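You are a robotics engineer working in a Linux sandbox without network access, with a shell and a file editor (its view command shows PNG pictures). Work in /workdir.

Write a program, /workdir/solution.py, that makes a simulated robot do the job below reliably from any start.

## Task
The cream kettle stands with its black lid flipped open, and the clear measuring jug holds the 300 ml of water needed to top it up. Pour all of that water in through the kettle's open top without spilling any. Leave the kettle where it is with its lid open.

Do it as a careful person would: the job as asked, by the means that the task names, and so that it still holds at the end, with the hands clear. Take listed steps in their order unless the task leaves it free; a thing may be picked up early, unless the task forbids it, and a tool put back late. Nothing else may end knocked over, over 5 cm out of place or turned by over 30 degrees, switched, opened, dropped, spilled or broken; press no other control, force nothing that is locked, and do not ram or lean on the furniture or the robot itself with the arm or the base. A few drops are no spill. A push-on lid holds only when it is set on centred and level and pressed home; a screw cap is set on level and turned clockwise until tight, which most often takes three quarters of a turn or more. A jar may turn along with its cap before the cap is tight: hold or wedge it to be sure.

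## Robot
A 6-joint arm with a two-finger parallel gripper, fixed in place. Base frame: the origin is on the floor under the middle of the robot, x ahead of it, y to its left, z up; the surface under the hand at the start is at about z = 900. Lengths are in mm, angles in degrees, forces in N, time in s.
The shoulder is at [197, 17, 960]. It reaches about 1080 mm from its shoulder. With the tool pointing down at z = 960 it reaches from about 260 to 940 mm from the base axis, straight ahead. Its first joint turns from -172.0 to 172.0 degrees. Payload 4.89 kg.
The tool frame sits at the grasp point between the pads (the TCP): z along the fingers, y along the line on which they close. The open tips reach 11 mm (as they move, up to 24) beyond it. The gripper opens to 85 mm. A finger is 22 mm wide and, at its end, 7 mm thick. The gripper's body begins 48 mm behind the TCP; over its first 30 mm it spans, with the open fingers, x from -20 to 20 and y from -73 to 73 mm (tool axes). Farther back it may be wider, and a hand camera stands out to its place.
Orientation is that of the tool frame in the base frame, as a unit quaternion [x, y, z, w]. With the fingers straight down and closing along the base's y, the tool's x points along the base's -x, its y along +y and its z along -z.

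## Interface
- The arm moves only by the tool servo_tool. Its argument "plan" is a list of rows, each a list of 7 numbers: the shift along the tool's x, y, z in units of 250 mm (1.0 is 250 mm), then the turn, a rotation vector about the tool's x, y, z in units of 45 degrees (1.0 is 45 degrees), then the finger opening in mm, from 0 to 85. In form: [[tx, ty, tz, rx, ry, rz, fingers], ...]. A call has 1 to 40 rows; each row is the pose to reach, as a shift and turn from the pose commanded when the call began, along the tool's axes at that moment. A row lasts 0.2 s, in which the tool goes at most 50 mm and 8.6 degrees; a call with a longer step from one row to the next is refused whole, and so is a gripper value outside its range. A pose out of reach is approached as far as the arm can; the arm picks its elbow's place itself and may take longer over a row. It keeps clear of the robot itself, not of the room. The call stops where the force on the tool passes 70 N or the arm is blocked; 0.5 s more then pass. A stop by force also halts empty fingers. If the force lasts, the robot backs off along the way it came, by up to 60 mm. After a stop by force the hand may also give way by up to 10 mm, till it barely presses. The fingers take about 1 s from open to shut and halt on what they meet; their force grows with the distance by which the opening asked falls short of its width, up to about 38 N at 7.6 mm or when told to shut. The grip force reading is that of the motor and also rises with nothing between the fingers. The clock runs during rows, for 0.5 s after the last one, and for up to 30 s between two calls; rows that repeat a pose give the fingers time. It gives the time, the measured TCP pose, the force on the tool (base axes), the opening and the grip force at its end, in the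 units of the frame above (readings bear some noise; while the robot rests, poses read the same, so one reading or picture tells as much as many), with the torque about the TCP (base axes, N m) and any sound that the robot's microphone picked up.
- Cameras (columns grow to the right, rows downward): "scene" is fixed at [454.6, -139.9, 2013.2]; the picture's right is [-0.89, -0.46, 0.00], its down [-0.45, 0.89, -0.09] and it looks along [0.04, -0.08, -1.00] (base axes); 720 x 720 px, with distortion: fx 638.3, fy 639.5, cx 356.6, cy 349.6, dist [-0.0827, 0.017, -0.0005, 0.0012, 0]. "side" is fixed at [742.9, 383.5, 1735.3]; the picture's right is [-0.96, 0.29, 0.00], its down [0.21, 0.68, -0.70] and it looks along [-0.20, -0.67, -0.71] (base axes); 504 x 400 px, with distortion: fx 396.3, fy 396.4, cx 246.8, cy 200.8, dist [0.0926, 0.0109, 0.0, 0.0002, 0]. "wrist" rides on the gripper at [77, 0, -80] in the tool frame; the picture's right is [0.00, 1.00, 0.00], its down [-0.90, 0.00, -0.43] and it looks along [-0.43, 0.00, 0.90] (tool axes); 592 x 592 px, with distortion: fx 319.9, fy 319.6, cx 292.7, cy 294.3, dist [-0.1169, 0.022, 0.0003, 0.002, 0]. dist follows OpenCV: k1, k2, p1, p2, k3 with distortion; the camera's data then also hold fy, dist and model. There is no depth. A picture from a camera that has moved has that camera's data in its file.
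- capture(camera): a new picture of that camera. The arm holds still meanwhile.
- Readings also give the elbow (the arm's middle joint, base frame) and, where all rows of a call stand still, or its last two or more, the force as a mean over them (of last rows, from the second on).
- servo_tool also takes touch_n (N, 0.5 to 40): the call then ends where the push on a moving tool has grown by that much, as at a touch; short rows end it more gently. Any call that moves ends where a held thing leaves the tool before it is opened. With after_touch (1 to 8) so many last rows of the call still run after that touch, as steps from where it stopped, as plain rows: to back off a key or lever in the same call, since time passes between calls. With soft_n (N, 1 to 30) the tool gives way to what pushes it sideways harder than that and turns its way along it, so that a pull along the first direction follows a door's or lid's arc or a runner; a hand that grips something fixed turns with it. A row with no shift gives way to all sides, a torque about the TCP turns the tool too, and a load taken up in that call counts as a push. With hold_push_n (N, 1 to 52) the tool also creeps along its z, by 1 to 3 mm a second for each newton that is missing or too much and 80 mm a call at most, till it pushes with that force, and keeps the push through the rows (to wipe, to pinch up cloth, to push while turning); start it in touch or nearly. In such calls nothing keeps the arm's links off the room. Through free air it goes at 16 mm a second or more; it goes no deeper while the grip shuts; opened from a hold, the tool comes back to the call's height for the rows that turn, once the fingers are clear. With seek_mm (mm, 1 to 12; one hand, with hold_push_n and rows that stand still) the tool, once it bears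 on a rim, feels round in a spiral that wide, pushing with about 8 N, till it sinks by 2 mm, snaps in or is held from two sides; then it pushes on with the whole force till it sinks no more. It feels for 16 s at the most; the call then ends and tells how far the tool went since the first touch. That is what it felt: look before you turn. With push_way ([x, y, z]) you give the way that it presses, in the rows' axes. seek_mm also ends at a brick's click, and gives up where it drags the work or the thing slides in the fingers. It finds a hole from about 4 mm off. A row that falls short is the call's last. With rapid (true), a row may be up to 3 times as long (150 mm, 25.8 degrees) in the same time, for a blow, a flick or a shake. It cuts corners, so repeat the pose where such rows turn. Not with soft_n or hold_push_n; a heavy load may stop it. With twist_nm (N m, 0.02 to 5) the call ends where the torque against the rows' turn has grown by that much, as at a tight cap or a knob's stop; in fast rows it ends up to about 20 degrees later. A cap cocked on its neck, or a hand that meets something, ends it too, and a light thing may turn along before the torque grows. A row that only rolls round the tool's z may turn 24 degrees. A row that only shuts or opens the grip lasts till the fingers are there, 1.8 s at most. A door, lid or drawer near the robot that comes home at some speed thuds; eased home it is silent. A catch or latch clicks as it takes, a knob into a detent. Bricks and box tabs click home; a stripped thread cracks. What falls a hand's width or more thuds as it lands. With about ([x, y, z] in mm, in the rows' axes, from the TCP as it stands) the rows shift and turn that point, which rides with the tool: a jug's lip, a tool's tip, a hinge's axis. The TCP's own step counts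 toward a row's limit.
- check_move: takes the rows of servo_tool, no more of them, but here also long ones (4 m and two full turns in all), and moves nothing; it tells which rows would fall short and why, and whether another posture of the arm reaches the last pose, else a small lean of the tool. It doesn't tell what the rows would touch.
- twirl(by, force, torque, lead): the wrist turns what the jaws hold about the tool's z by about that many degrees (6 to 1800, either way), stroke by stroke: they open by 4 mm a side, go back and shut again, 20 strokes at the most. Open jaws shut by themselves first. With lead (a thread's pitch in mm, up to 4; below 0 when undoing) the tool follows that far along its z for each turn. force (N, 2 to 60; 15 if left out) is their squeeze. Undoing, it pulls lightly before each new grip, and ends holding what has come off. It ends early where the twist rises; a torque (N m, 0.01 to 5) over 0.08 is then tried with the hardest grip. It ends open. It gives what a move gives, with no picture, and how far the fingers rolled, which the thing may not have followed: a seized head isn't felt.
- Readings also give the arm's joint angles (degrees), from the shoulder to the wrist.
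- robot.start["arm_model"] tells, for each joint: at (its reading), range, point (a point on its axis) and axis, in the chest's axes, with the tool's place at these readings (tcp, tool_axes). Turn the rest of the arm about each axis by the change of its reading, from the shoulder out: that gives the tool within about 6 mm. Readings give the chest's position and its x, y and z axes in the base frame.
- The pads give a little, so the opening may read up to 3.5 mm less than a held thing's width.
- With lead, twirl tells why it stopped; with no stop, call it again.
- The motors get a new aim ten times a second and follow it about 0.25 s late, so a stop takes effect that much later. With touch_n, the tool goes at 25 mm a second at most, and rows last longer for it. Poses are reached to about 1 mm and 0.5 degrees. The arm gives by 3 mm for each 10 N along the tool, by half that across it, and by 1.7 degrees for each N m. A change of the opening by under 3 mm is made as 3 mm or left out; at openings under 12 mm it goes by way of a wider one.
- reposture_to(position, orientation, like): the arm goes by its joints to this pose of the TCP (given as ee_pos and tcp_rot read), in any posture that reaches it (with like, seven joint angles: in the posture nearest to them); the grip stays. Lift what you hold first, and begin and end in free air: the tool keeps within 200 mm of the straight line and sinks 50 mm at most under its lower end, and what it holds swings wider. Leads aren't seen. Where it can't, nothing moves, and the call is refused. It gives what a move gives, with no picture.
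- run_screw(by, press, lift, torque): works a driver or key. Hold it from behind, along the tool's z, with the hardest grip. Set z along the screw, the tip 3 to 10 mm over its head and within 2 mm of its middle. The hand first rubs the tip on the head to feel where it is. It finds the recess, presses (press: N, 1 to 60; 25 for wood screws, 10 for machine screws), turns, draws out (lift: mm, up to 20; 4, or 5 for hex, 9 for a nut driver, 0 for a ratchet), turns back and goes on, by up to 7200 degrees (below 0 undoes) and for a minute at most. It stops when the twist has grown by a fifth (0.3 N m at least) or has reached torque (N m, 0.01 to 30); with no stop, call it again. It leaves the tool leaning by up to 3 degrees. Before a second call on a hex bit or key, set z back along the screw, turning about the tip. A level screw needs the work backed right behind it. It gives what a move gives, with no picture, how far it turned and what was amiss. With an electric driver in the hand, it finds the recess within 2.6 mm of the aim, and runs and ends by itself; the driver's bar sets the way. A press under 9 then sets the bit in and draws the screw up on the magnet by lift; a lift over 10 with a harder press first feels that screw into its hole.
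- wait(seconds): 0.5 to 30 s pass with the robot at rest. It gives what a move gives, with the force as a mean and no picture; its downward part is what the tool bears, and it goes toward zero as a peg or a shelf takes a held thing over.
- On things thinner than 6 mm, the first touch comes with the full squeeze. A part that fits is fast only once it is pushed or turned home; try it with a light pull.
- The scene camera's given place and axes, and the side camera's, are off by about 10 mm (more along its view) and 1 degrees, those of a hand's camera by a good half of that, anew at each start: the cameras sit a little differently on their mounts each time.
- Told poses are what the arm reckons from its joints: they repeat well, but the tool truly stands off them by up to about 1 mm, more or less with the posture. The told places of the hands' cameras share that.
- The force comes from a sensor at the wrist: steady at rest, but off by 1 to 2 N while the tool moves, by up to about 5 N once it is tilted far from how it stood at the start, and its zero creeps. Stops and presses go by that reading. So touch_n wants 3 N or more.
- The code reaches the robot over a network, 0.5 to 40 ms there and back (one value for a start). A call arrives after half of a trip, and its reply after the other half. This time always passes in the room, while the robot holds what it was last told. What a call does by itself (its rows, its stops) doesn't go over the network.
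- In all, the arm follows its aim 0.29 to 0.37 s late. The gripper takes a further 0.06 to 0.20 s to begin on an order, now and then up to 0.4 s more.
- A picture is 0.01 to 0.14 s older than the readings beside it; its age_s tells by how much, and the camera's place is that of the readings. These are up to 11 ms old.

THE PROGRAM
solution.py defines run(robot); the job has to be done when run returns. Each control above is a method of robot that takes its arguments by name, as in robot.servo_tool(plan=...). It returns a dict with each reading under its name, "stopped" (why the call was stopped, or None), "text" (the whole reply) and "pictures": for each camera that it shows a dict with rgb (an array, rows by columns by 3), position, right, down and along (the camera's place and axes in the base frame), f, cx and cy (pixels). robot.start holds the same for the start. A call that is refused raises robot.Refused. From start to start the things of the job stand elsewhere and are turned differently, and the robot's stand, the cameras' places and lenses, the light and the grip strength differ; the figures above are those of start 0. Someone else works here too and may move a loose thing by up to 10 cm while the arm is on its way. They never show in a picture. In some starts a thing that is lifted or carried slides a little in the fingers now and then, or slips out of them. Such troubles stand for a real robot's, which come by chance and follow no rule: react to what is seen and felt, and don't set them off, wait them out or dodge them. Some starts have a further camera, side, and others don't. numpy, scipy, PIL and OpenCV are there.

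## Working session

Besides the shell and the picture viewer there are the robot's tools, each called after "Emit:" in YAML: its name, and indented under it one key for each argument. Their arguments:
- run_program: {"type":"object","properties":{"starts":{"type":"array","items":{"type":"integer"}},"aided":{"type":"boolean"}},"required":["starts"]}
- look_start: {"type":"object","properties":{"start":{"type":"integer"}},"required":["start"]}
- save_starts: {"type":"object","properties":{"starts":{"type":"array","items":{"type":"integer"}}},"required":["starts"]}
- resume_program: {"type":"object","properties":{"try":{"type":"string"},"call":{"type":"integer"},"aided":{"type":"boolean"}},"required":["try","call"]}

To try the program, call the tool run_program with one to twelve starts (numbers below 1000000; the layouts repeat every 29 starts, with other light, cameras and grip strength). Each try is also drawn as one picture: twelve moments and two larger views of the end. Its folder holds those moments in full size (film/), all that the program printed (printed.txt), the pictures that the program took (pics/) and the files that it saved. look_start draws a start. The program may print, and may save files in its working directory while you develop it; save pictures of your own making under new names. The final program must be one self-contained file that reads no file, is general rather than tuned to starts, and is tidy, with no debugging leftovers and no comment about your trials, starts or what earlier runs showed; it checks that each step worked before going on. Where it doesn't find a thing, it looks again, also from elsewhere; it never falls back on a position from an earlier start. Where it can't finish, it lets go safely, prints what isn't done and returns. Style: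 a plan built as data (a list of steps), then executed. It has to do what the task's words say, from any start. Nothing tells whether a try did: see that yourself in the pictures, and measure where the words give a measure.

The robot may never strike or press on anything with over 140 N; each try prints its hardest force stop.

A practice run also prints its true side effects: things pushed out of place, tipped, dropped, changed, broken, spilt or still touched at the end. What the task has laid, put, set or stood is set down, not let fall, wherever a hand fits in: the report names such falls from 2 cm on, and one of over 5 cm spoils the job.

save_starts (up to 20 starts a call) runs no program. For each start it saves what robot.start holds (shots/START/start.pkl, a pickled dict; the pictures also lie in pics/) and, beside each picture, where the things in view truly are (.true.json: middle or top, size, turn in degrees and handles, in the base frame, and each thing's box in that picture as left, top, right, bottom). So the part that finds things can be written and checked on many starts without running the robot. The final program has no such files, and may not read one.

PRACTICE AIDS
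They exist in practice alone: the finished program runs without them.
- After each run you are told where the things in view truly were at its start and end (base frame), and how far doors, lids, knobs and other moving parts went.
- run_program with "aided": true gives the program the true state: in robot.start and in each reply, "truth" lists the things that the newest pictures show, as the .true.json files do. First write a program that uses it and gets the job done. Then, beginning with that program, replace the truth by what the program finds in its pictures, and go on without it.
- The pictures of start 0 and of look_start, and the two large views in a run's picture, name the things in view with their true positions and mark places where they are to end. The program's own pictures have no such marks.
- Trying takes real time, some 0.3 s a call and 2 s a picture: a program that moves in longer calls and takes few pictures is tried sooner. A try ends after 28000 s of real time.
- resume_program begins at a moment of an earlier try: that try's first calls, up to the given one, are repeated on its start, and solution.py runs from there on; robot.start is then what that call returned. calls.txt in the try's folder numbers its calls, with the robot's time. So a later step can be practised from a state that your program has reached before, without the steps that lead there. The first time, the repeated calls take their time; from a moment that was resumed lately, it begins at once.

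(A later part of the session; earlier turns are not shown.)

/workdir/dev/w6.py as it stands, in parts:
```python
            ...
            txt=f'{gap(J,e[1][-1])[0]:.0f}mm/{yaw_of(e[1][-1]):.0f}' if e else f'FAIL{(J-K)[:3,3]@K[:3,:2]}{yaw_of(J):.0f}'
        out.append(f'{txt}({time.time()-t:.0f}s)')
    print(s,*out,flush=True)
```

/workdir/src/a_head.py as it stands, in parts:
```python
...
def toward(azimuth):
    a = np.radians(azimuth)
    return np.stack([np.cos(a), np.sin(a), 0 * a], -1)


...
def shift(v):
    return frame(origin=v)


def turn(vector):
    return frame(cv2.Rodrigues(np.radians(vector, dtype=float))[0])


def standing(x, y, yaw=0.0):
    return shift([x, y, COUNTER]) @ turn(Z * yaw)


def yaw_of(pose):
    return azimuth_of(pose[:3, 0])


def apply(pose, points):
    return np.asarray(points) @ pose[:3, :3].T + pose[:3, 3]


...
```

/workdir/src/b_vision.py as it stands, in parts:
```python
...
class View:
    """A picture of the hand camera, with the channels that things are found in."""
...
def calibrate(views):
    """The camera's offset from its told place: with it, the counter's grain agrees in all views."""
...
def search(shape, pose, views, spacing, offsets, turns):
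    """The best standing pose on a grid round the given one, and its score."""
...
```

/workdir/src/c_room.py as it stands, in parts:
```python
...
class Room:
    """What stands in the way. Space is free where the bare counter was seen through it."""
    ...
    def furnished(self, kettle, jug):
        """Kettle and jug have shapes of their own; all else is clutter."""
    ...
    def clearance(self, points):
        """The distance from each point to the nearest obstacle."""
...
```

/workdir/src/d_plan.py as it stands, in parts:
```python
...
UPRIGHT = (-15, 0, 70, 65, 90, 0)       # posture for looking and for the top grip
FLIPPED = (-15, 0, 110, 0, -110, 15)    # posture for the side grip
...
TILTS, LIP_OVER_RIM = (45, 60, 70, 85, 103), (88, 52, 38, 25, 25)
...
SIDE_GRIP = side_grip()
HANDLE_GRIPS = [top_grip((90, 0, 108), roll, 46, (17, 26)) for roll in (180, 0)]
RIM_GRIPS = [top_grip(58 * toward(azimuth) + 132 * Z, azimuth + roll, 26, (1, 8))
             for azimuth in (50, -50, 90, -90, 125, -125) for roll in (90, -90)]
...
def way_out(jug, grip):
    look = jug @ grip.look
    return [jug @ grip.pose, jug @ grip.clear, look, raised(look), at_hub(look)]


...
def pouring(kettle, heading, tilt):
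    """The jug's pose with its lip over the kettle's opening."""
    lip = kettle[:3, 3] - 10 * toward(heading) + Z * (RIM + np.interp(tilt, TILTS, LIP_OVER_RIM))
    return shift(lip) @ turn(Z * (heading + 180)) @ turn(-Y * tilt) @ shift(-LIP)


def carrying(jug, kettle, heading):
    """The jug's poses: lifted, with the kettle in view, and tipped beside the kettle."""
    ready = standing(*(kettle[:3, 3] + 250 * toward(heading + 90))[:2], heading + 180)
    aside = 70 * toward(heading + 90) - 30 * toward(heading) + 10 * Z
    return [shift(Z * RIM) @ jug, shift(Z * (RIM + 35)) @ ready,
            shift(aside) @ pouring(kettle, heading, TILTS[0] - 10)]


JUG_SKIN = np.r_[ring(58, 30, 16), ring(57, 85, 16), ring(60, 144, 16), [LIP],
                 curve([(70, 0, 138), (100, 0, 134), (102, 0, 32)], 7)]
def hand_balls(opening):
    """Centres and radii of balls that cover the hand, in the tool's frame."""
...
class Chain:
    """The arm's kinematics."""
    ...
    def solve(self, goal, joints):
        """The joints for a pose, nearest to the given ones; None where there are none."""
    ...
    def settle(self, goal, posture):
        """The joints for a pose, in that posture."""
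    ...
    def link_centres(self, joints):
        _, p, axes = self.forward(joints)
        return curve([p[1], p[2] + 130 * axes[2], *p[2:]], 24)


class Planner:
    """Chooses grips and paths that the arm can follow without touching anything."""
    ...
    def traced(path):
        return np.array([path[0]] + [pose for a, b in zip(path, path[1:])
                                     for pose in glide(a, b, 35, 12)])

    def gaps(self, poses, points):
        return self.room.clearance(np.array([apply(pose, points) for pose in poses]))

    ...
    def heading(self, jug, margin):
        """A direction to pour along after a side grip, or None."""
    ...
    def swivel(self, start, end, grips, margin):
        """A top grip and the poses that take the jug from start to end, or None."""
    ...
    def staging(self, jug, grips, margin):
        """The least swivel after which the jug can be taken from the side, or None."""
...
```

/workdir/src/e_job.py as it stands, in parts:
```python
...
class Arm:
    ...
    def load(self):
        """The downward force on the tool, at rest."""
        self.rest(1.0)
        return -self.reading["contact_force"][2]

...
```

Emit:
run_program:
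  starts: [200,201,202,203,204,205,206,207,208,209,210,211]

```text
start 200: the program ran to its end; ended at 280 s after 96 calls; force stops 0; side effects: none; picture: runs/018_start200/film.png
truly, at the start (base frame, mm): measuring jug middle [746.0, 102.0, 972.0], turned -49.0 degrees; kettle middle [867.0, -123.0, 1014.0], turned 45.0 degrees; mug middle [463.0, -146.0, 947.0], turned -140.0 degrees; mug middle [555.0, -54.0, 947.0], turned -115.0 degrees; mug middle [371.0, -237.0, 947.0], turned -165.0 degrees
truly, at the end (base frame, mm): measuring jug middle [746.0, 101.0, 972.0], turned -49.0 degrees; kettle middle [867.0, -123.0, 1014.0], turned 45.0 degrees; mug middle [555.0, -54.0, 947.0], turned -115.0 degrees; mug middle [463.0, -146.0, 947.0], turned -140.0 degrees
truly, parts that move: kettle lid turns from 0 (shut) to 82 (open) degrees: 82 at the start, 81.8 to 82 on the way, 81.8 at the end; toaster browning dial turns from 0 (shut) to 250 (open) degrees: 100 at the start, 100 to 100 on the way, 100 at the end; toaster lever slides from 0 (shut) to 76 (open) mm: -0 at the start, -0 to -0 on the way, -0 at the end; toaster cancel button slides from 0 (shut) to 2 (open) mm: -0 at the start, -0 to -0 on the way, -0 at the end; kettle switch turns from 0 (shut) to 14 (open) degrees: 0 at the start, 0 to 0 on the way, 0 at the end; microwave timer dial turns from 0 (shut) to 300 (open) degrees: 0 at the start, 0 to 0 on the way, 0 at the end
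Done: the water is in the kettle.

start 201: the program ran to its end; ended at 301 s after 97 calls; force stops 0; side effects: none; picture: runs/018_start201/film.png
truly, at the start (base frame, mm): measuring jug middle [589.0, 50.0, 972.0], turned 170.0 degrees; kettle middle [739.0, -129.0, 1014.0], turned 45.0 degrees
truly, at the end (base frame, mm): measuring jug middle [591.0, 52.0, 972.0], turned 171.0 degrees; kettle middle [739.0, -129.0, 1014.0], turned 45.0 degrees; mug middle [427.0, -59.0, 947.0], turned -115.0 degrees; kettle lid middle [754.0, -114.0, 1172.0], turned to 81.8 degrees (shut 0.0, open 82.0); mug middle [335.0, -151.0, 947.0], turned -140.0 degrees
truly, parts that move: kettle lid turns from 0 (shut) to 82 (open) degrees: 82 at the start, 81.8 to 82 on the way, 81.8 at the end; toaster lever slides from 0 (shut) to 76 (open) mm: -0 at the start, -0 to -0 on the way, -0 at the end; toaster browning dial turns from 0 (shut) to 250 (open) degrees: 100 at the start, 100 to 100 on the way, 100 at the end; toaster cancel button slides from 0 (shut) to 2 (open) mm: -0 at the start, -0 to -0 on the way, -0 at the end; kettle switch turns from 0 (shut) to 14 (open) degrees: 0 at the start, 0 to 0 on the way, 0 at the end
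Done: the water is in the kettle.

start 202: the program ran to its end; ended at 298 s after 101 calls; force stops 0; side effects: none; picture: runs/018_start202/film.png
truly, at the start (base frame, mm): measuring jug middle [670.0, 3.0, 972.0], turned 133.0 degrees; kettle middle [809.0, -252.0, 1014.0], turned 45.0 degrees; mug middle [497.0, -182.0, 947.0], turned -115.0 degrees; mug middle [406.0, -274.0, 947.0], turned -140.0 degrees
truly, at the end (base frame, mm): measuring jug middle [671.0, -1.0, 972.0], turned 132.0 degrees; kettle middle [809.0, -252.0, 1014.0], turned 45.0 degrees; mug middle [497.0, -182.0, 947.0], turned -115.0 degrees
truly, parts that move: kettle lid turns from 0 (shut) to 82 (open) degrees: 82 at the start, 81.8 to 82 on the way, 81.8 at the end; toaster browning dial turns from 0 (shut) to 250 (open) degrees: 100 at the start, 100 to 100 on the way, 100 at the end; toaster lever slides from 0 (shut) to 76 (open) mm: -0 at the start, -0 to -0 on the way, -0 at the end; toaster cancel button slides from 0 (shut) to 2 (open) mm: -0 at the start, -0 to -0 on the way, -0 at the end; kettle switch turns from 0 (shut) to 14 (open) degrees: 0 at the start, 0 to 0 on the way, 0 at the end
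Done: the water is in the kettle.

start 203: the program ran to its end; ended at 318 s after 97 calls; force stops 0; side effects: none; picture: runs/018_start203/film.png
truly, at the start (base frame, mm): measuring jug middle [671.0, -26.0, 972.0], turned 52.0 degrees; kettle middle [794.0, -196.0, 1014.0], turned 45.0 degrees; mug middle [482.0, -127.0, 947.0], turned -115.0 degrees
truly, at the end (base frame, mm): measuring jug middle [672.0, -25.0, 972.0], turned 51.0 degrees; kettle middle [794.0, -196.0, 1014.0], turned 45.0 degrees; mug middle [482.0, -127.0, 947.0], turned -115.0 degrees
truly, parts that move: kettle lid turns from 0 (shut) to 82 (open) degrees: 82 at the start, 81.8 to 82 on the way, 81.8 at the end; toaster lever slides from 0 (shut) to 76 (open) mm: -0 at the start, -0 to -0 on the way, -0 at the end; toaster browning dial turns from 0 (shut) to 250 (open) degrees: 100 at the start, 100 to 100 on the way, 100 at the end; toaster cancel button slides from 0 (shut) to 2 (open) mm: -0 at the start, -0 to -0 on the way, -0 at the end; kettle switch turns from 0 (shut) to 14 (open) degrees: 0 at the start, 0 to 0 on the way, 0 at the end; microwave power dial turns from 0 (shut) to 180 (open) degrees: 180 at the start, 180 to 180 on the way, 180 at the end; microwave timer dial turns from 0 (shut) to 300 (open) degrees: 0 at the start, 0 to 0 on the way, 0 at the end
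Done: the water is in the kettle.

start 204: the program ran to its end; ended at 299 s after 95 calls; force stops 0; side effects: none; picture: runs/018_start204/film.png
truly, at the start (base frame, mm): measuring jug middle [569.0, -23.0, 972.0], turned 139.0 degrees; kettle middle [724.0, -196.0, 1014.0], turned 45.0 degrees; mug middle [412.0, -126.0, 947.0], turned -115.0 degrees; mug middle [320.0, -218.0, 947.0], turned -140.0 degrees; kettle lid middle [739.0, -180.0, 1172.0], turned to 82.0 degrees (shut 0.0, open 82.0); bag of sugar middle [663.0, -343.0, 1569.0], turned 51.0 degrees; mug middle [227.0, -310.0, 947.0], turned -165.0 degrees
truly, at the end (base frame, mm): measuring jug middle [573.0, -23.0, 972.0], turned 141.0 degrees; kettle middle [724.0, -196.0, 1014.0], turned 45.0 degrees; mug middle [412.0, -126.0, 947.0], turned -115.0 degrees; kettle lid middle [739.0, -180.0, 1172.0], turned to 81.8 degrees (shut 0.0, open 82.0)
truly, parts that move: kettle lid turns from 0 (shut) to 82 (open) degrees: 82 at the start, 81.8 to 82 on the way, 81.8 at the end; toaster lever slides from 0 (shut) to 76 (open) mm: -0 at the start, -0 to -0 on the way, -0 at the end; toaster browning dial turns from 0 (shut) to 250 (open) degrees: 100 at the start, 100 to 100 on the way, 100 at the end; toaster cancel button slides from 0 (shut) to 2 (open) mm: -0 at the start, -0 to -0 on the way, -0 at the end; kettle switch turns from 0 (shut) to 14 (open) degrees: 0 at the start, 0 to 0 on the way, 0 at the end
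Done: the water is in the kettle.

start 205: the program ran to its end; ended at 284 s after 95 calls; force stops 0; side effects: none; picture: runs/018_start205/film.png
truly, at the start (base frame, mm): measuring jug middle [594.0, 122.0, 972.0], turned -44.0 degrees; kettle middle [831.0, -88.0, 1014.0], turned 45.0 degrees; mug middle [519.0, -18.0, 947.0], turned -115.0 degrees; mug middle [428.0, -111.0, 947.0], turned -140.0 degrees
truly, at the end (base frame, mm): measuring jug middle [597.0, 123.0, 972.0], turned -45.0 degrees; kettle middle [831.0, -88.0, 1014.0], turned 45.0 degrees; mug middle [519.0, -18.0, 947.0], turned -115.0 degrees; mug middle [428.0, -111.0, 947.0], turned -140.0 degrees
truly, parts that move: kettle lid turns from 0 (shut) to 82 (open) degrees: 82 at the start, 81.8 to 82 on the way, 81.8 at the end; toaster browning dial turns from 0 (shut) to 250 (open) degrees: 100 at the start, 100 to 100 on the way, 100 at the end; toaster lever slides from 0 (shut) to 76 (open) mm: -0 at the start, -0 to -0 on the way, -0 at the end; toaster cancel button slides from 0 (shut) to 2 (open) mm: -0 at the start, -0 to -0 on the way, -0 at the end; kettle switch turns from 0 (shut) to 14 (open) degrees: 0 at the start, 0 to 0 on the way, 0 at the end; microwave timer dial turns from 0 (shut) to 300 (open) degrees: 0 at the start, 0 to 0 on the way, 0 at the end; microwave power dial turns from 0 (shut) to 180 (open) degrees: 180 at the start, 180 to 180 on the way, 180 at the end
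Done: the water is in the kettle.

start 206: the program ran to its end; ended at 294 s after 95 calls; force stops 0; side effects: none; picture: runs/018_start206/film.png
truly, at the start (base frame, mm): measuring jug middle [691.0, -51.0, 972.0], turned -34.0 degrees; kettle middle [845.0, -235.0, 1014.0], turned 45.0 degrees
truly, at the end (base frame, mm): measuring jug middle [692.0, -47.0, 972.0], turned -36.0 degrees; kettle middle [845.0, -235.0, 1014.0], turned 45.0 degrees; mug middle [533.0, -165.0, 947.0], turned -115.0 degrees
truly, parts that move: kettle lid turns from 0 (shut) to 82 (open) degrees: 82 at the start, 81.8 to 82 on the way, 81.8 at the end; toaster browning dial turns from 0 (shut) to 250 (open) degrees: 100 at the start, 100 to 100 on the way, 100 at the end; toaster lever slides from 0 (shut) to 76 (open) mm: -0 at the start, -0 to -0 on the way, -0 at the end; toaster cancel button slides from 0 (shut) to 2 (open) mm: -0 at the start, -0 to -0 on the way, -0 at the end; kettle switch turns from 0 (shut) to 14 (open) degrees: 0 at the start, 0 to 0 on the way, 0 at the end
Done: the water is in the kettle.

start 207: the program ran to its end; ended at 183 s after 61 calls; force stops 0; side effects: none; picture: runs/018_start207/film.png
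truly, at the start (base frame, mm): measuring jug middle [647.0, 20.0, 972.0], turned -114.0 degrees; kettle middle [851.0, -241.0, 1014.0], turned 45.0 degrees; mug middle [447.0, -263.0, 947.0], turned -140.0 degrees; mug middle [355.0, -355.0, 947.0], turned -165.0 degrees; mug middle [538.0, -170.0, 947.0], turned -115.0 degrees
truly, at the end (base frame, mm): measuring jug middle [647.0, 19.0, 972.0], turned -110.0 degrees; kettle middle [851.0, -241.0, 1014.0], turned 45.0 degrees; mug middle [538.0, -170.0, 947.0], turned -115.0 degrees
truly, parts that move: kettle lid turns from 0 (shut) to 82 (open) degrees: 82 at the start, 81.8 to 82 on the way, 81.8 at the end; toaster browning dial turns from 0 (shut) to 250 (open) degrees: 100 at the start, 100 to 100 on the way, 100 at the end; toaster cancel button slides from 0 (shut) to 2 (open) mm: -0 at the start, -0 to -0 on the way, -0 at the end; toaster lever slides from 0 (shut) to 76 (open) mm: -0 at the start, -0 to -0 on the way, -0 at the end; kettle switch turns from 0 (shut) to 14 (open) degrees: 0 at the start, 0 to 0 on the way, 0 at the end
Done: the water is in the kettle.

start 208: the program ran to its end; ended at 300 s after 99 calls; force stops 0; side effects: none; picture: runs/018_start208/film.png
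truly, at the start (base frame, mm): measuring jug middle [669.0, -49.0, 972.0], turned -65.0 degrees; kettle middle [823.0, -213.0, 1014.0], turned 45.0 degrees; mug middle [418.0, -234.0, 947.0], turned -140.0 degrees; mug middle [327.0, -326.0, 947.0], turned -165.0 degrees; mug middle [511.0, -143.0, 947.0], turned -115.0 degrees
truly, at the end (base frame, mm): measuring jug middle [671.0, -47.0, 972.0], turned -65.0 degrees; kettle middle [823.0, -213.0, 1014.0], turned 45.0 degrees; mug middle [511.0, -143.0, 947.0], turned -115.0 degrees
truly, parts that move: kettle lid turns from 0 (shut) to 82 (open) degrees: 82 at the start, 81.8 to 82 on the way, 81.8 at the end; toaster browning dial turns from 0 (shut) to 250 (open) degrees: 100 at the start, 100 to 100 on the way, 100 at the end; toaster lever slides from 0 (shut) to 76 (open) mm: -0 at the start, -0 to -0 on the way, -0 at the end; toaster cancel button slides from 0 (shut) to 2 (open) mm: -0 at the start, -0 to -0 on the way, -0 at the end; kettle switch turns from 0 (shut) to 14 (open) degrees: 0 at the start, 0 to 0 on the way, 0 at the end
Done: the water is in the kettle.

start 209: the program ran to its end; ended at 276 s after 95 calls; force stops 0; side effects: none; picture: runs/018_start209/film.png
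truly, at the start (base frame, mm): measuring jug middle [603.0, -57.0, 972.0], turned -135.0 degrees; kettle middle [811.0, -271.0, 1014.0], turned 45.0 degrees
truly, at the end (base frame, mm): measuring jug middle [603.0, -57.0, 972.0], turned -134.0 degrees; kettle middle [811.0, -271.0, 1014.0], turned 45.0 degrees; mug middle [499.0, -202.0, 947.0], turned -115.0 degrees
truly, parts that move: kettle lid turns from 0 (shut) to 82 (open) degrees: 82 at the start, 81.8 to 82 on the way, 81.8 at the end; toaster browning dial turns from 0 (shut) to 250 (open) degrees: 100 at the start, 100 to 100 on the way, 100 at the end; toaster lever slides from 0 (shut) to 76 (open) mm: -0 at the start, -0 to -0 on the way, -0 at the end; toaster cancel button slides from 0 (shut) to 2 (open) mm: -0 at the start, -0 to -0 on the way, -0 at the end; kettle switch turns from 0 (shut) to 14 (open) degrees: 0 at the start, 0 to 0 on the way, 0 at the end
Done: the water is in the kettle.

start 210: the program ran to its end; ended at 268 s after 95 calls; force stops 0; side effects: none; picture: runs/018_start210/film.png
truly, at the start (base frame, mm): measuring jug middle [685.0, 66.0, 972.0], turned -106.0 degrees; kettle middle [873.0, -188.0, 1014.0], turned 45.0 degrees; mug middle [561.0, -118.0, 947.0], turned -115.0 degrees; mug middle [469.0, -210.0, 947.0], turned -140.0 degrees
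truly, at the end (base frame, mm): measuring jug middle [686.0, 66.0, 972.0], turned -106.0 degrees; kettle middle [873.0, -188.0, 1014.0], turned 45.0 degrees; mug middle [561.0, -118.0, 947.0], turned -115.0 degrees; mug middle [469.0, -210.0, 947.0], turned -140.0 degrees
truly, parts that move: kettle lid turns from 0 (shut) to 82 (open) degrees: 82 at the start, 81.8 to 82 on the way, 81.8 at the end; microwave power dial turns from 0 (shut) to 180 (open) degrees: 180 at the start, 180 to 180 on the way, 180 at the end; toaster browning dial turns from 0 (shut) to 250 (open) degrees: 100 at the start, 100 to 100 on the way, 100 at the end; toaster lever slides from 0 (shut) to 76 (open) mm: -0 at the start, -0 to -0 on the way, -0 at the end; toaster cancel button slides from 0 (shut) to 2 (open) mm: -0 at the start, -0 to -0 on the way, -0 at the end; microwave timer dial turns from 0 (shut) to 300 (open) degrees: 0 at the start, 0 to 0 on the way, 0 at the end
Done: the water is in the kettle.

start 211: the program ran to its end; ended at 339 s after 120 calls; force stops 0; side effects: none; picture: runs/018_start211/film.png
truly, at the start (base frame, mm): measuring jug middle [513.0, 4.0, 972.0], turned -120.0 degrees; kettle middle [693.0, -227.0, 1014.0], turned 45.0 degrees; mug middle [288.0, -250.0, 947.0], turned -140.0 degrees; mug middle [380.0, -158.0, 947.0], turned -115.0 degrees; mug middle [196.0, -341.0, 947.0], turned -165.0 degrees; bag of sugar middle [628.0, -379.0, 1569.0], turned 51.0 degrees; kettle lid middle [708.0, -211.0, 1172.0], turned to 82.0 degrees (shut 0.0, open 82.0); lid middle [452.0, -552.0, 1053.0], turned -135.0 degrees
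truly, at the end (base frame, mm): measuring jug middle [513.0, 4.0, 972.0], turned -120.0 degrees; kettle middle [693.0, -227.0, 1014.0], turned 45.0 degrees; kettle lid middle [708.0, -211.0, 1172.0], turned to 82.0 degrees (shut 0.0, open 82.0); mug middle [380.0, -158.0, 947.0], turned -115.0 degrees
truly, parts that move: kettle lid turns from 0 (shut) to 82 (open) degrees: 82 at the start, 82 to 82 on the way, 82 at the end; toaster browning dial turns from 0 (shut) to 250 (open) degrees: 100 at the start, 100 to 100 on the way, 100 at the end; toaster lever slides from 0 (shut) to 76 (open) mm: -0 at the start, -0 to -0 on the way, -0 at the end; toaster cancel button slides from 0 (shut) to 2 (open) mm: -0 at the start, -0 to -0 on the way, -0 at the end
Couldn't swivel the jug's handle within reach: there is no room to swivel the jug.
Couldn't swivel the jug's handle within reach: there is no room to swivel the jug.
Couldn't swivel the jug's handle within reach: there is no room to swivel the jug.
Couldn't swivel the jug's handle within reach: there is no room to swivel the jug.
Couldn't swivel the jug's handle within reach: there is no room to swivel the jug.
Couldn't swivel the jug's handle within reach: there is no room to swivel the jug.
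Couldn't swivel the jug's handle within reach: there is no room to swivel the jug.
Couldn't swivel the jug's handle within reach: there is no room to swivel the jug.
Not done: swivel the jug's handle within reach; take the jug by its handle; lift the jug; bring the jug to the kettle; pour the water into the kettle; set the jug down; see that the jug is empty; swivel the jug back.
```

View /workdir/runs/018_start211/film.png

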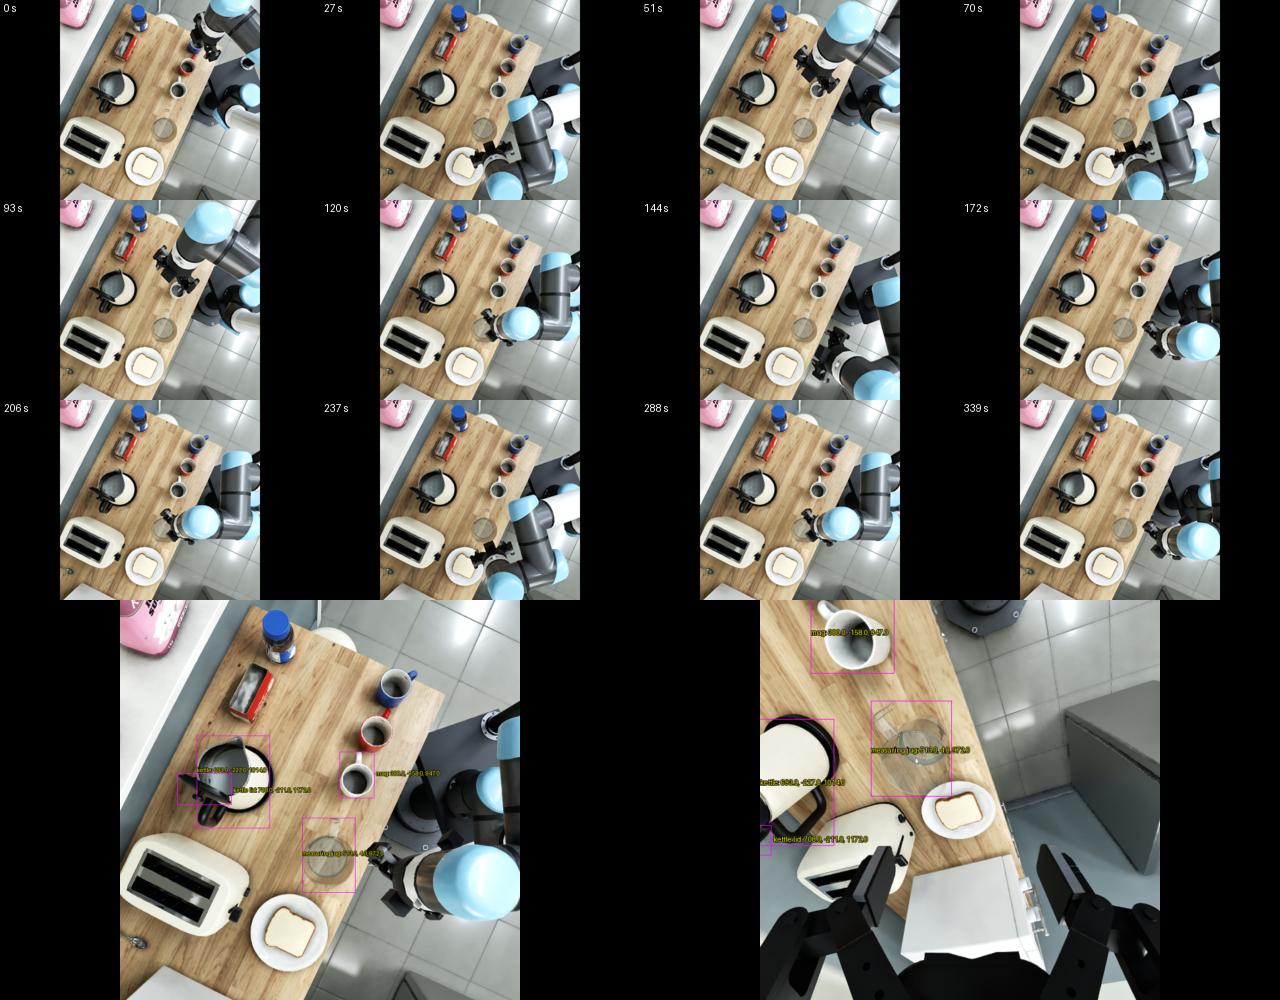

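View /workdir/runs/018_start203/film.png

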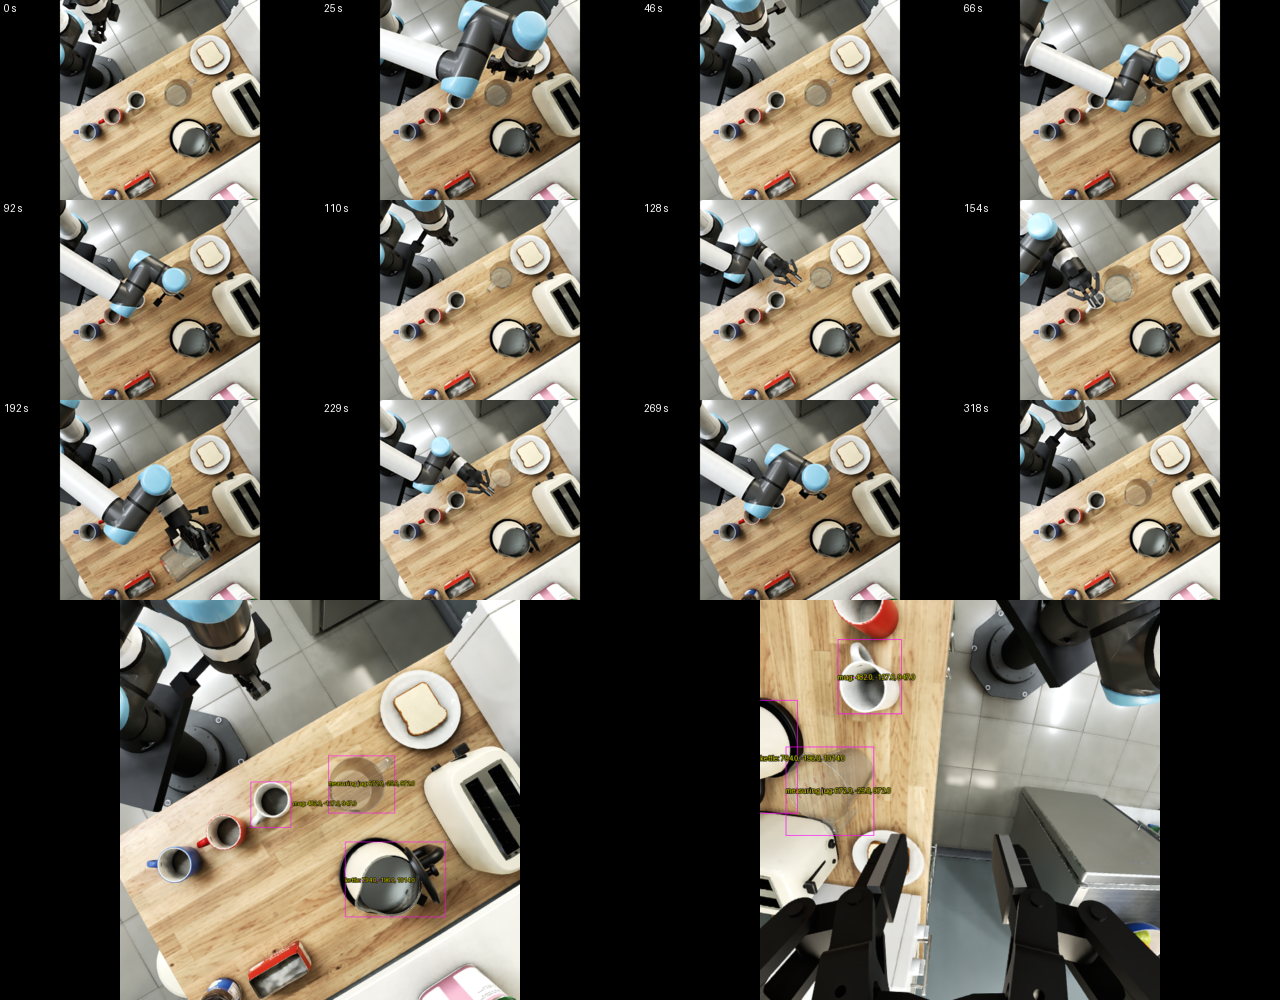

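```bash
cd /workdir && cat dev/w1.py | head -30; ls runs/018_start211/pics | head -12; ls shots; ls -d runs/01[3-6]* | tr '\n' ' '
```

```text
import sys,pickle,time
exec(open('/workdir/src/a_head.py').read()+open('/workdir/src/b_vision.py').read())
np.set_printoptions(precision=1,suppress=True,linewidth=200)
def gap(a,b): return np.linalg.norm(step_between(a,b),axis=1)
D=pickle.load(open('/tmp/D.pkl','rb'))
def tj(T): j=T['measuring jug']; c=np.array(j['centre'])-14.3*toward(j['yaw']); return standing(c[0],c[1],j['yaw'])
def tk(T): c=np.array(T['kettle']['centre'])-31.5*toward(45); return standing(c[0],c[1],45)
def err(P,G): m,r=step_between(G,P); return np.r_[m[:2],r[2]]
if __name__=='__main__':
  spots=np.mgrid[250:1050:4.,-600:200:4.].reshape(2,-1).T
  for s,d in D.items():
    V=[View(p) for p in d['raw']]; m=calibrate(V[:3]); t=time.time()
    J,sj=find(JUG,V[:3],spots); K,sk=find(KETTLE,V[:3],spots); t=time.time()-t
    m=calibrate(V); J2,sj2=refine(JUG,J,V[3:6]); K2,sk2=refine(KETTLE,K,V[6:])
    print(s,f'{t:.1f}s',err(J,tj(d['truth'])),f'{sj:.2f}',err(J2,tj(d['truth'])),f'{sj2:.2f} K',err(K,tk(d['truth'])),f'{sk:.2f}',err(K2,tk(d['truth'])),f'{sk2:.2f}')
000_scene.json
000_scene.png
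000_side.json
000_side.png
000_wrist.json
000_wrist.png
005_wrist.json
005_wrist.png
008_wrist.json
008_wrist.png
010_wrist.json
010_wrist.png
0
1
10
11
12
13
14
15
16
17
18
19
2
20
21
22
23
24
25
26
27
28
29
3
30
31
32
33
34
35
36
37
38
39
4
5
6
7
8
9
runs/013_start101 runs/013_start105 runs/013_start106 runs/013_start108 runs/013_start109 runs/013_start110 runs/014_start102 runs/014_start104 runs/014_start109 runs/014_start112 runs/015_start112 runs/015_start113 runs/015_start114 runs/015_start115 runs/015_start116 runs/015_start117 runs/015_start118 runs/015_start119 runs/015_start120 runs/015_start121 runs/015_start122 runs/015_start123 runs/016_start116 runs/016_start121 runs/016_start124 runs/016_start125 runs/016_start126 runs/016_start127 runs/016_start128 runs/016_start129 runs/016_start130 runs/016_start131 runs/016_start132 runs/016_start138 
```

```bash
cd /workdir/dev && cat > mk.py <<'E'
# one survey per layout (and a second where there is one) from logged runs
import glob,pickle,re,sys
sys.dont_write_bytecode=True
exec(''.join(open('/workdir/src/'+f).read() for f in ('a_head.py','b_vision.py','c_room.py','d_plan.py')))
def tj(T): j=T['measuring jug']; c=np.array(j['centre'])-14.3*toward(j['yaw']); return standing(c[0],c[1],j['yaw'])
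def tk(T): c=np.array(T['kettle']['centre'])-31.5*toward(45); return standing(c[0],c[1],45)
out={}
for f in sorted(glob.glob('/workdir/runs/01[0-6]*/log.pkl'),reverse=True):
    s=int(re.search(r'start(\d+)',f).group(1)); lay=s%29
    if lay in out: continue
    L=pickle.load(open(f,'rb')); first=[]
    for e in L:
        if not e['step'].startswith('find'): break
        first.append(e)
    if len(first)<4: continue
    V=[View(e['pic']) for e in first]; calibrate(V); T=first[-1]['truth']
    R=Room(V); R.furnished(tk(T),tj(T)); d=dict(R.__dict__); d.pop('cells')
    d['distance']=d['distance'].astype(np.float32)
    out[lay]=dict(start=s,room=d,jug=tj(T),kettle=tk(T)); print(lay,s,len(V),tj(T)[:2,3].round(),round(yaw_of(tj(T))),tk(T)[:2,3].round(),flush=True)
pickle.dump(out,open('/tmp/R.pkl','wb'))
E
python mk.py | sort -n
```

```text
0 116 5 [662. -37.] 52 [ 772. -218.]
1 117 5 [580. -32.] 139 [ 702. -218.]
2 118 5 [584. 132.] -44 [ 809. -110.]
3 119 5 [679. -43.] -35 [ 823. -257.]
4 120 5 [653.  33.] -114 [ 829. -263.]
5 121 5 [663. -36.] -65 [ 801. -235.]
6 122 5 [613. -47.] -135 [ 789. -293.]
7 123 5 [689.  80.] -106 [ 851. -210.]
8 124 5 [520.  16.] -120 [ 671. -249.]
9 125 5 [572. -20.] 100 [ 729. -234.]
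10 126 5 [650. -42.] 59 [ 775. -209.]
11 127 5 [640.  36.] -51 [ 779. -211.]
12 128 5 [647. -30.] 134 [ 771. -219.]
13 129 5 [576. -77.] -46 [ 700. -290.]
14 130 5 [540. -13.] 142 [ 732. -237.]
15 131 5 [ 543. -250.] -112 [ 755. -164.]
16 132 5 [623.  44.] 39 [ 757. -191.]
17 104 5 [698.   6.] -47 [ 810. -244.]
18 105 5 [622. -29.] -140 [ 787. -273.]
19 106 5 [571.  34.] -42 [ 746. -174.]
20 107 5 [578. -17.] 143 [ 707. -213.]
21 108 5 [561. -35.] -37 [ 779. -284.]
22 138 5 [ 691. -218.] 135 [ 824. -329.]
23 110 5 [692.  46.] 136 [ 794. -196.]
24 111 5 [628. -95.] -84 [ 753. -307.]
25 112 5 [602. 146.] -63 [ 799. -162.]
26 113 5 [737. 113.] -49 [ 845. -145.]
27 114 5 [603.  48.] 170 [ 717. -151.]
28 115 5 [680.  -7.] 133 [ 787. -274.]
```

```bash
cd /workdir/dev && cat > x3.py <<'E'
# planner on all layouts: x3.py seed n [layouts]
import sys,pickle,time,os
sys.dont_write_bytecode=True
exec(''.join(open('/workdir/src/'+f).read() for f in ('a_head.py','b_vision.py','c_room.py','d_plan.py')))
np.set_printoptions(precision=0,suppress=True,linewidth=200)
RR=pickle.load(open('/tmp/R.pkl','rb'))
def load(lay):
    d=RR[lay]; R=Room.__new__(Room); R.__dict__.update(d['room'])
    return Planner(Chain(pickle.load(open(f'/workdir/shots/{lay}/start.pkl','rb'))),R),d['jug'],d['kettle']
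def plan(P,J):
    if P.heading(J,10) is not None: return 'direct'
    for nm,grips,margin in (('H',HANDLE_GRIPS, 10), ('R',RIM_GRIPS, 10), ('A',HANDLE_GRIPS + RIM_GRIPS, 3)):
        e=P.staging(J,grips,margin)
        if e:
            back=any(P.swivel(e[1][-1],J,g,2) for g in (HANDLE_GRIPS,RIM_GRIPS))
            return f'{nm}{[g is e[0] for g in grips].index(True)}:{np.linalg.norm((J-e[1][-1])[:2,3]):.0f}mm/{yaw_of(e[1][-1]):.0f}'+('' if back else 'NOBACK')
    return f'FAIL{J[:2,3]}{yaw_of(J):.0f}'
if __name__=='__main__':
    rng=np.random.default_rng(int(sys.argv[1]))
    for lay in (map(int,sys.argv[3].split(',')) if len(sys.argv)>3 else range(29)):
        P,J0,K=load(lay); out=[]
        for i in range(int(sys.argv[2])):
            J=J0
            while i:
                J=standing(*(J0[:3,3]+toward(rng.uniform(0,360))*rng.uniform(40,100))[:2],yaw_of(J0))
                if P.gaps(J[None],JUG_SKIN).min()>8 and J[:3,3]@P.room.inward>P.room.front+55: break
            t=time.time(); txt=plan(P,J); out.append(f'{txt}({time.time()-t:.0f}s)')
        print(lay,*out,flush=True)
E
timeout 570 python x3.py 1 1 | paste - - -
```

```text
0 H1:90mm/-115(1s)	1 A1:60mm/-135(2s)	2 H0:108mm/-115(0s)
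3 H0:85mm/-115(0s)	4 direct(0s)	5 H0:90mm/-115(0s)
6 H0:67mm/-115(0s)	7 A0:0mm/-115(2s)	8 A0:90mm/-115(2s)
9 H1:85mm/-115(0s)	10 H1:120mm/-115(1s)	11 H0:42mm/-115(0s)
12 H1:90mm/-115(0s)	13 A0:85mm/-115(2s)	14 H1:108mm/-115(0s)
15 H0:379mm/-115(1s)	16 A0:0mm/-135(2s)	17 H0:30mm/-115(0s)
18 H0:67mm/-115(0s)	19 H0:95mm/-115(0s)	20 A1:85mm/-115(3s)
21 H0:108mm/-115(0s)	22 H1:162mm/-115(1s)	23 H1:67mm/-115(0s)
24 H0:67mm/-115(0s)	25 H0:30mm/-115(0s)	26 H0:30mm/-115(0s)
27 A1:67mm/-115(2s)	28 H1:30mm/-115(0s)	
```

```bash
cd /workdir/dev && cat > x4.py <<'E'
exec(open('x3.py').read().split("if __name__")[0])
up,back,pitch=map(float,sys.argv[1:4])
g=SIDE_GRIP; SIDE_GRIP=g._replace(clear=g.pose@shift(up*X-back*Z)@turn(-Y*pitch))
o=[]
for lay in (1,7,8,13,14,15,16,20,27):
    P,J,K=load(lay); o.append(f'{lay}:'+plan(P,J))
print(sys.argv[1:],*o)
E
(python x4.py 0 60 0; python x4.py 4 60 10; python x4.py 8 60 15) > /tmp/a.txt & (python x4.py 4 66 12; python x4.py 10 66 18; python x4.py 25 71 25) > /tmp/b.txt; wait; cat /tmp/a.txt /tmp/b.txt
```

```text
['0', '60', '0'] 1:H1:95mm/-115 7:A0:0mm/-115 8:A0:90mm/-115 13:A0:67mm/-115 14:H1:108mm/-115 15:H0:379mm/-115 16:A0:0mm/-135 20:H1:95mm/-115 27:A1:67mm/-115
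['4', '60', '10'] 1:H1:95mm/-115 7:A0:0mm/-115 8:H0:60mm/-115 13:H0:67mm/-115 14:H1:95mm/-115 15:H0:362mm/-115 16:A0:0mm/-135 20:H1:90mm/-115 27:A1:67mm/-115
['8', '60', '15'] 1:H1:95mm/-115 7:A0:0mm/-115 8:H0:60mm/-115 13:H0:67mm/-115 14:H1:95mm/-115 15:H0:362mm/-115 16:A0:0mm/-135 20:H1:90mm/-115 27:A1:67mm/-115
['4', '66', '12'] 1:H1:95mm/-115 7:A0:0mm/-115 8:H0:60mm/-115 13:H0:67mm/-115 14:H1:95mm/-115 15:H0:379mm/-115 16:A0:0mm/-135 20:H1:90mm/-115 27:A1:67mm/-115
['10', '66', '18'] 1:H1:95mm/-115 7:A0:0mm/-115 8:H0:60mm/-115 13:H0:67mm/-115 14:H1:95mm/-115 15:H0:362mm/-115 16:A0:0mm/-135 20:H1:90mm/-115 27:A1:67mm/-115
['25', '71', '25'] 1:H1:95mm/-115 7:A0:0mm/-115 8:H0:60mm/-115 13:H0:67mm/-115 14:H1:95mm/-115 15:H0:362mm/-115 16:A0:0mm/-135 20:H1:90mm/-115 27:A1:67mm/-115
```

```bash
cd /workdir/dev && cat > x5.py <<'E'
exec(open('x3.py').read().split("if __name__")[0])
g=SIDE_GRIP; SIDE_GRIP=g._replace(clear=g.pose@shift(4*X-66*Z)@turn(-Y*12))
def diag(P,path,posture,opening):
    poses,balls=P.traced(path),hand_balls(opening)
    G=P.gaps(poses,balls[:,:3])-balls[:,3]; i,b=np.unravel_index(G.argmin(),G.shape)
    joints=P.chain.settle(poses[0],posture); js=[];ls=[]
    for p in poses:
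        joints=None if joints is None else P.chain.solve(p,joints)
        if joints is None: break
        js.append(joints); ls.append(P.chain.link_centres(joints))
    js=np.array(js); L=P.room.clearance(np.array(ls))-55; li,lb=np.unravel_index(L.argmin(),L.shape)
    return f'hand {G.min():.0f} (pose {i}/{len(poses)} ball {b} at {apply(poses[i],balls[b,:3])}) link {L.min():.0f} (pose {li} l{lb} {ls[li][lb]}) q {js.min(0)} {js.max(0)} n{len(js)}'
for lay in map(int,sys.argv[1].split(',')):
    P,J,K=load(lay); grip,moves=P.staging(J,HANDLE_GRIPS+RIM_GRIPS,3); E=moves[-1]
    print(lay,'end',E[:2,3],yaw_of(E))
    path=way_out(moves[0],grip)[::-1]+[j@grip.pose for j in moves[1::3]]+way_out(E,grip)
    print('  swivel',diag(P,path,UPRIGHT,grip.opening),'jug',P.gaps(P.traced(moves[::3]),JUG_SKIN).min().round())
    for h in 45+np.array([5,20,-10,35]):
        mv=[E,*carrying(E,K,h),*(pouring(K,h,t) for t in TILTS)]
        print('  h',h,diag(P,way_out(E,SIDE_GRIP)[::-1]+[j@SIDE_GRIP.pose for j in mv[1:]],FLIPPED,24),'jug',P.gaps(P.traced(mv),JUG_SKIN).min().round())
E
python x5.py 7,16,27
```

```text
7 end [689.  80.] -114.99999999999997
  swivel hand 72 (pose 22/49 ball 5 at [ 617.    7. 1036.]) link 99 (pose 26 l23 [ 651.   -2. 1150.]) q [-13. -14.  73.  64.  90.  93.] [-10.  16.  94. 108.  90. 105.] n49 jug 21.0
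  h 50 hand 15 (pose 21/61 ball 6 at [ 566.  -27. 1003.]) link 50 (pose 21 l23 [ 514.   56. 1003.]) q [ -38.  -19.   52.  -48. -118. -103.] [  6.  27. 125.  45. -92.  14.] n61 jug 23.0
  h 65 hand 15 (pose 21/64 ball 6 at [ 566.  -27. 1003.]) link 50 (pose 21 l23 [ 514.   56. 1003.]) q [ -47.  -19.   58.  -48. -118. -103.] [  6.  23. 125.  45. -68.  14.] n64 jug 11.0
  h 35 hand 15 (pose 21/59 ball 6 at [ 566.  -27. 1003.]) link 50 (pose 21 l23 [ 514.   56. 1003.]) q [ -26.  -19.   40.  -48. -146. -103.] [   6.   35.  125.   45. -109.   14.] n59 jug 20.0
  h 80 hand 15 (pose 21/67 ball 6 at [ 566.  -27. 1003.]) link 39 (pose 57 l18 [ 493. -409. 1390.]) q [ -59.  -19.   52.  -48. -118. -103.] [  6.  29. 125.  45. -41.  14.] n67 jug 0.0
16 end [623.  44.] -135.0
  swivel hand 16 (pose 29/83 ball 6 at [ 693.  122. 1068.]) link 56 (pose 22 l23 [ 693.  101. 1150.]) q [-19. -14.  72.  64.  90. -51.] [ -3.  22. 108. 110.  90. 123.] n83 jug 30.0
  h 50 hand 11 (pose 19/58 ball 6 at [ 471.  -15. 1003.]) link 54 (pose 19 l23 [ 451.   81. 1003.]) q [ -46.  -23.   72.  -59. -145. -103.] [ 19.  13. 128.  45. -84.  41.] n58 jug 23.0
  h 65 hand 11 (pose 19/61 ball 6 at [ 471.  -15. 1003.]) link 54 (pose 19 l23 [ 451.   81. 1003.]) q [ -56.  -31.   77.  -59. -145. -103.] [ 19.   9. 128.  45. -58.  41.] n61 jug 11.0
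  h 35 hand 11 (pose 19/55 ball 6 at [ 471.  -15. 1003.]) link 54 (pose 19 l23 [ 451.   81. 1003.]) q [ -30.  -10.   64.  -59. -150. -103.] [  19.   19.  128.   45. -115.   41.] n55 jug 20.0
  h 80 hand 11 (pose 19/64 ball 6 at [ 471.  -15. 1003.]) link 54 (pose 19 l23 [ 451.   81. 1003.]) q [ -75.  -27.   72.  -59. -145. -103.] [ 19.  15. 128.  45. -24.  41.] n64 jug 0.0
27 end [633. 108.] -114.99999999999997
  swivel hand 11 (pose 33/74 ball 13 at [ 457.  -34. 1096.]) link 71 (pose 33 l23 [ 524.    4. 1150.]) q [-19. -14.  78.  64.  90. -84.] [ -3.  11. 114. 110.  90.   1.] n74 jug 30.0
  h 50 hand 14 (pose 17/61 ball 6 at [ 466.   21. 1015.]) link 13 (pose 19 l18 [ 365.    3. 1103.]) q [ -46.  -28.   80.  -48. -119. -103.] [  6.   7. 132.  46. -84.  14.] n61 jug 23.0
  h 65 hand 14 (pose 17/63 ball 6 at [ 466.   21. 1015.]) link 13 (pose 19 l18 [ 365.    3. 1103.]) q [ -62.  -42.   84.  -48. -118. -103.] [  6.   4. 132.  46. -53.  14.] n63 jug 11.0
  h 35 hand 14 (pose 17/58 ball 6 at [ 466.   21. 1015.]) link 13 (pose 19 l18 [ 365.    3. 1103.]) q [ -27.  -19.   71.  -48. -158. -103.] [  13.   13.  132.   46. -114.   14.] n58 jug 20.0
  h 80 hand 14 (pose 17/65 ball 6 at [ 466.   21. 1015.]) link 13 (pose 19 l18 [ 365.    3. 1103.]) q [ -85.  -33.   81.  -48. -118. -103.] [  6.   7. 132.  46. -15.  14.] n65 jug 0.0
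```

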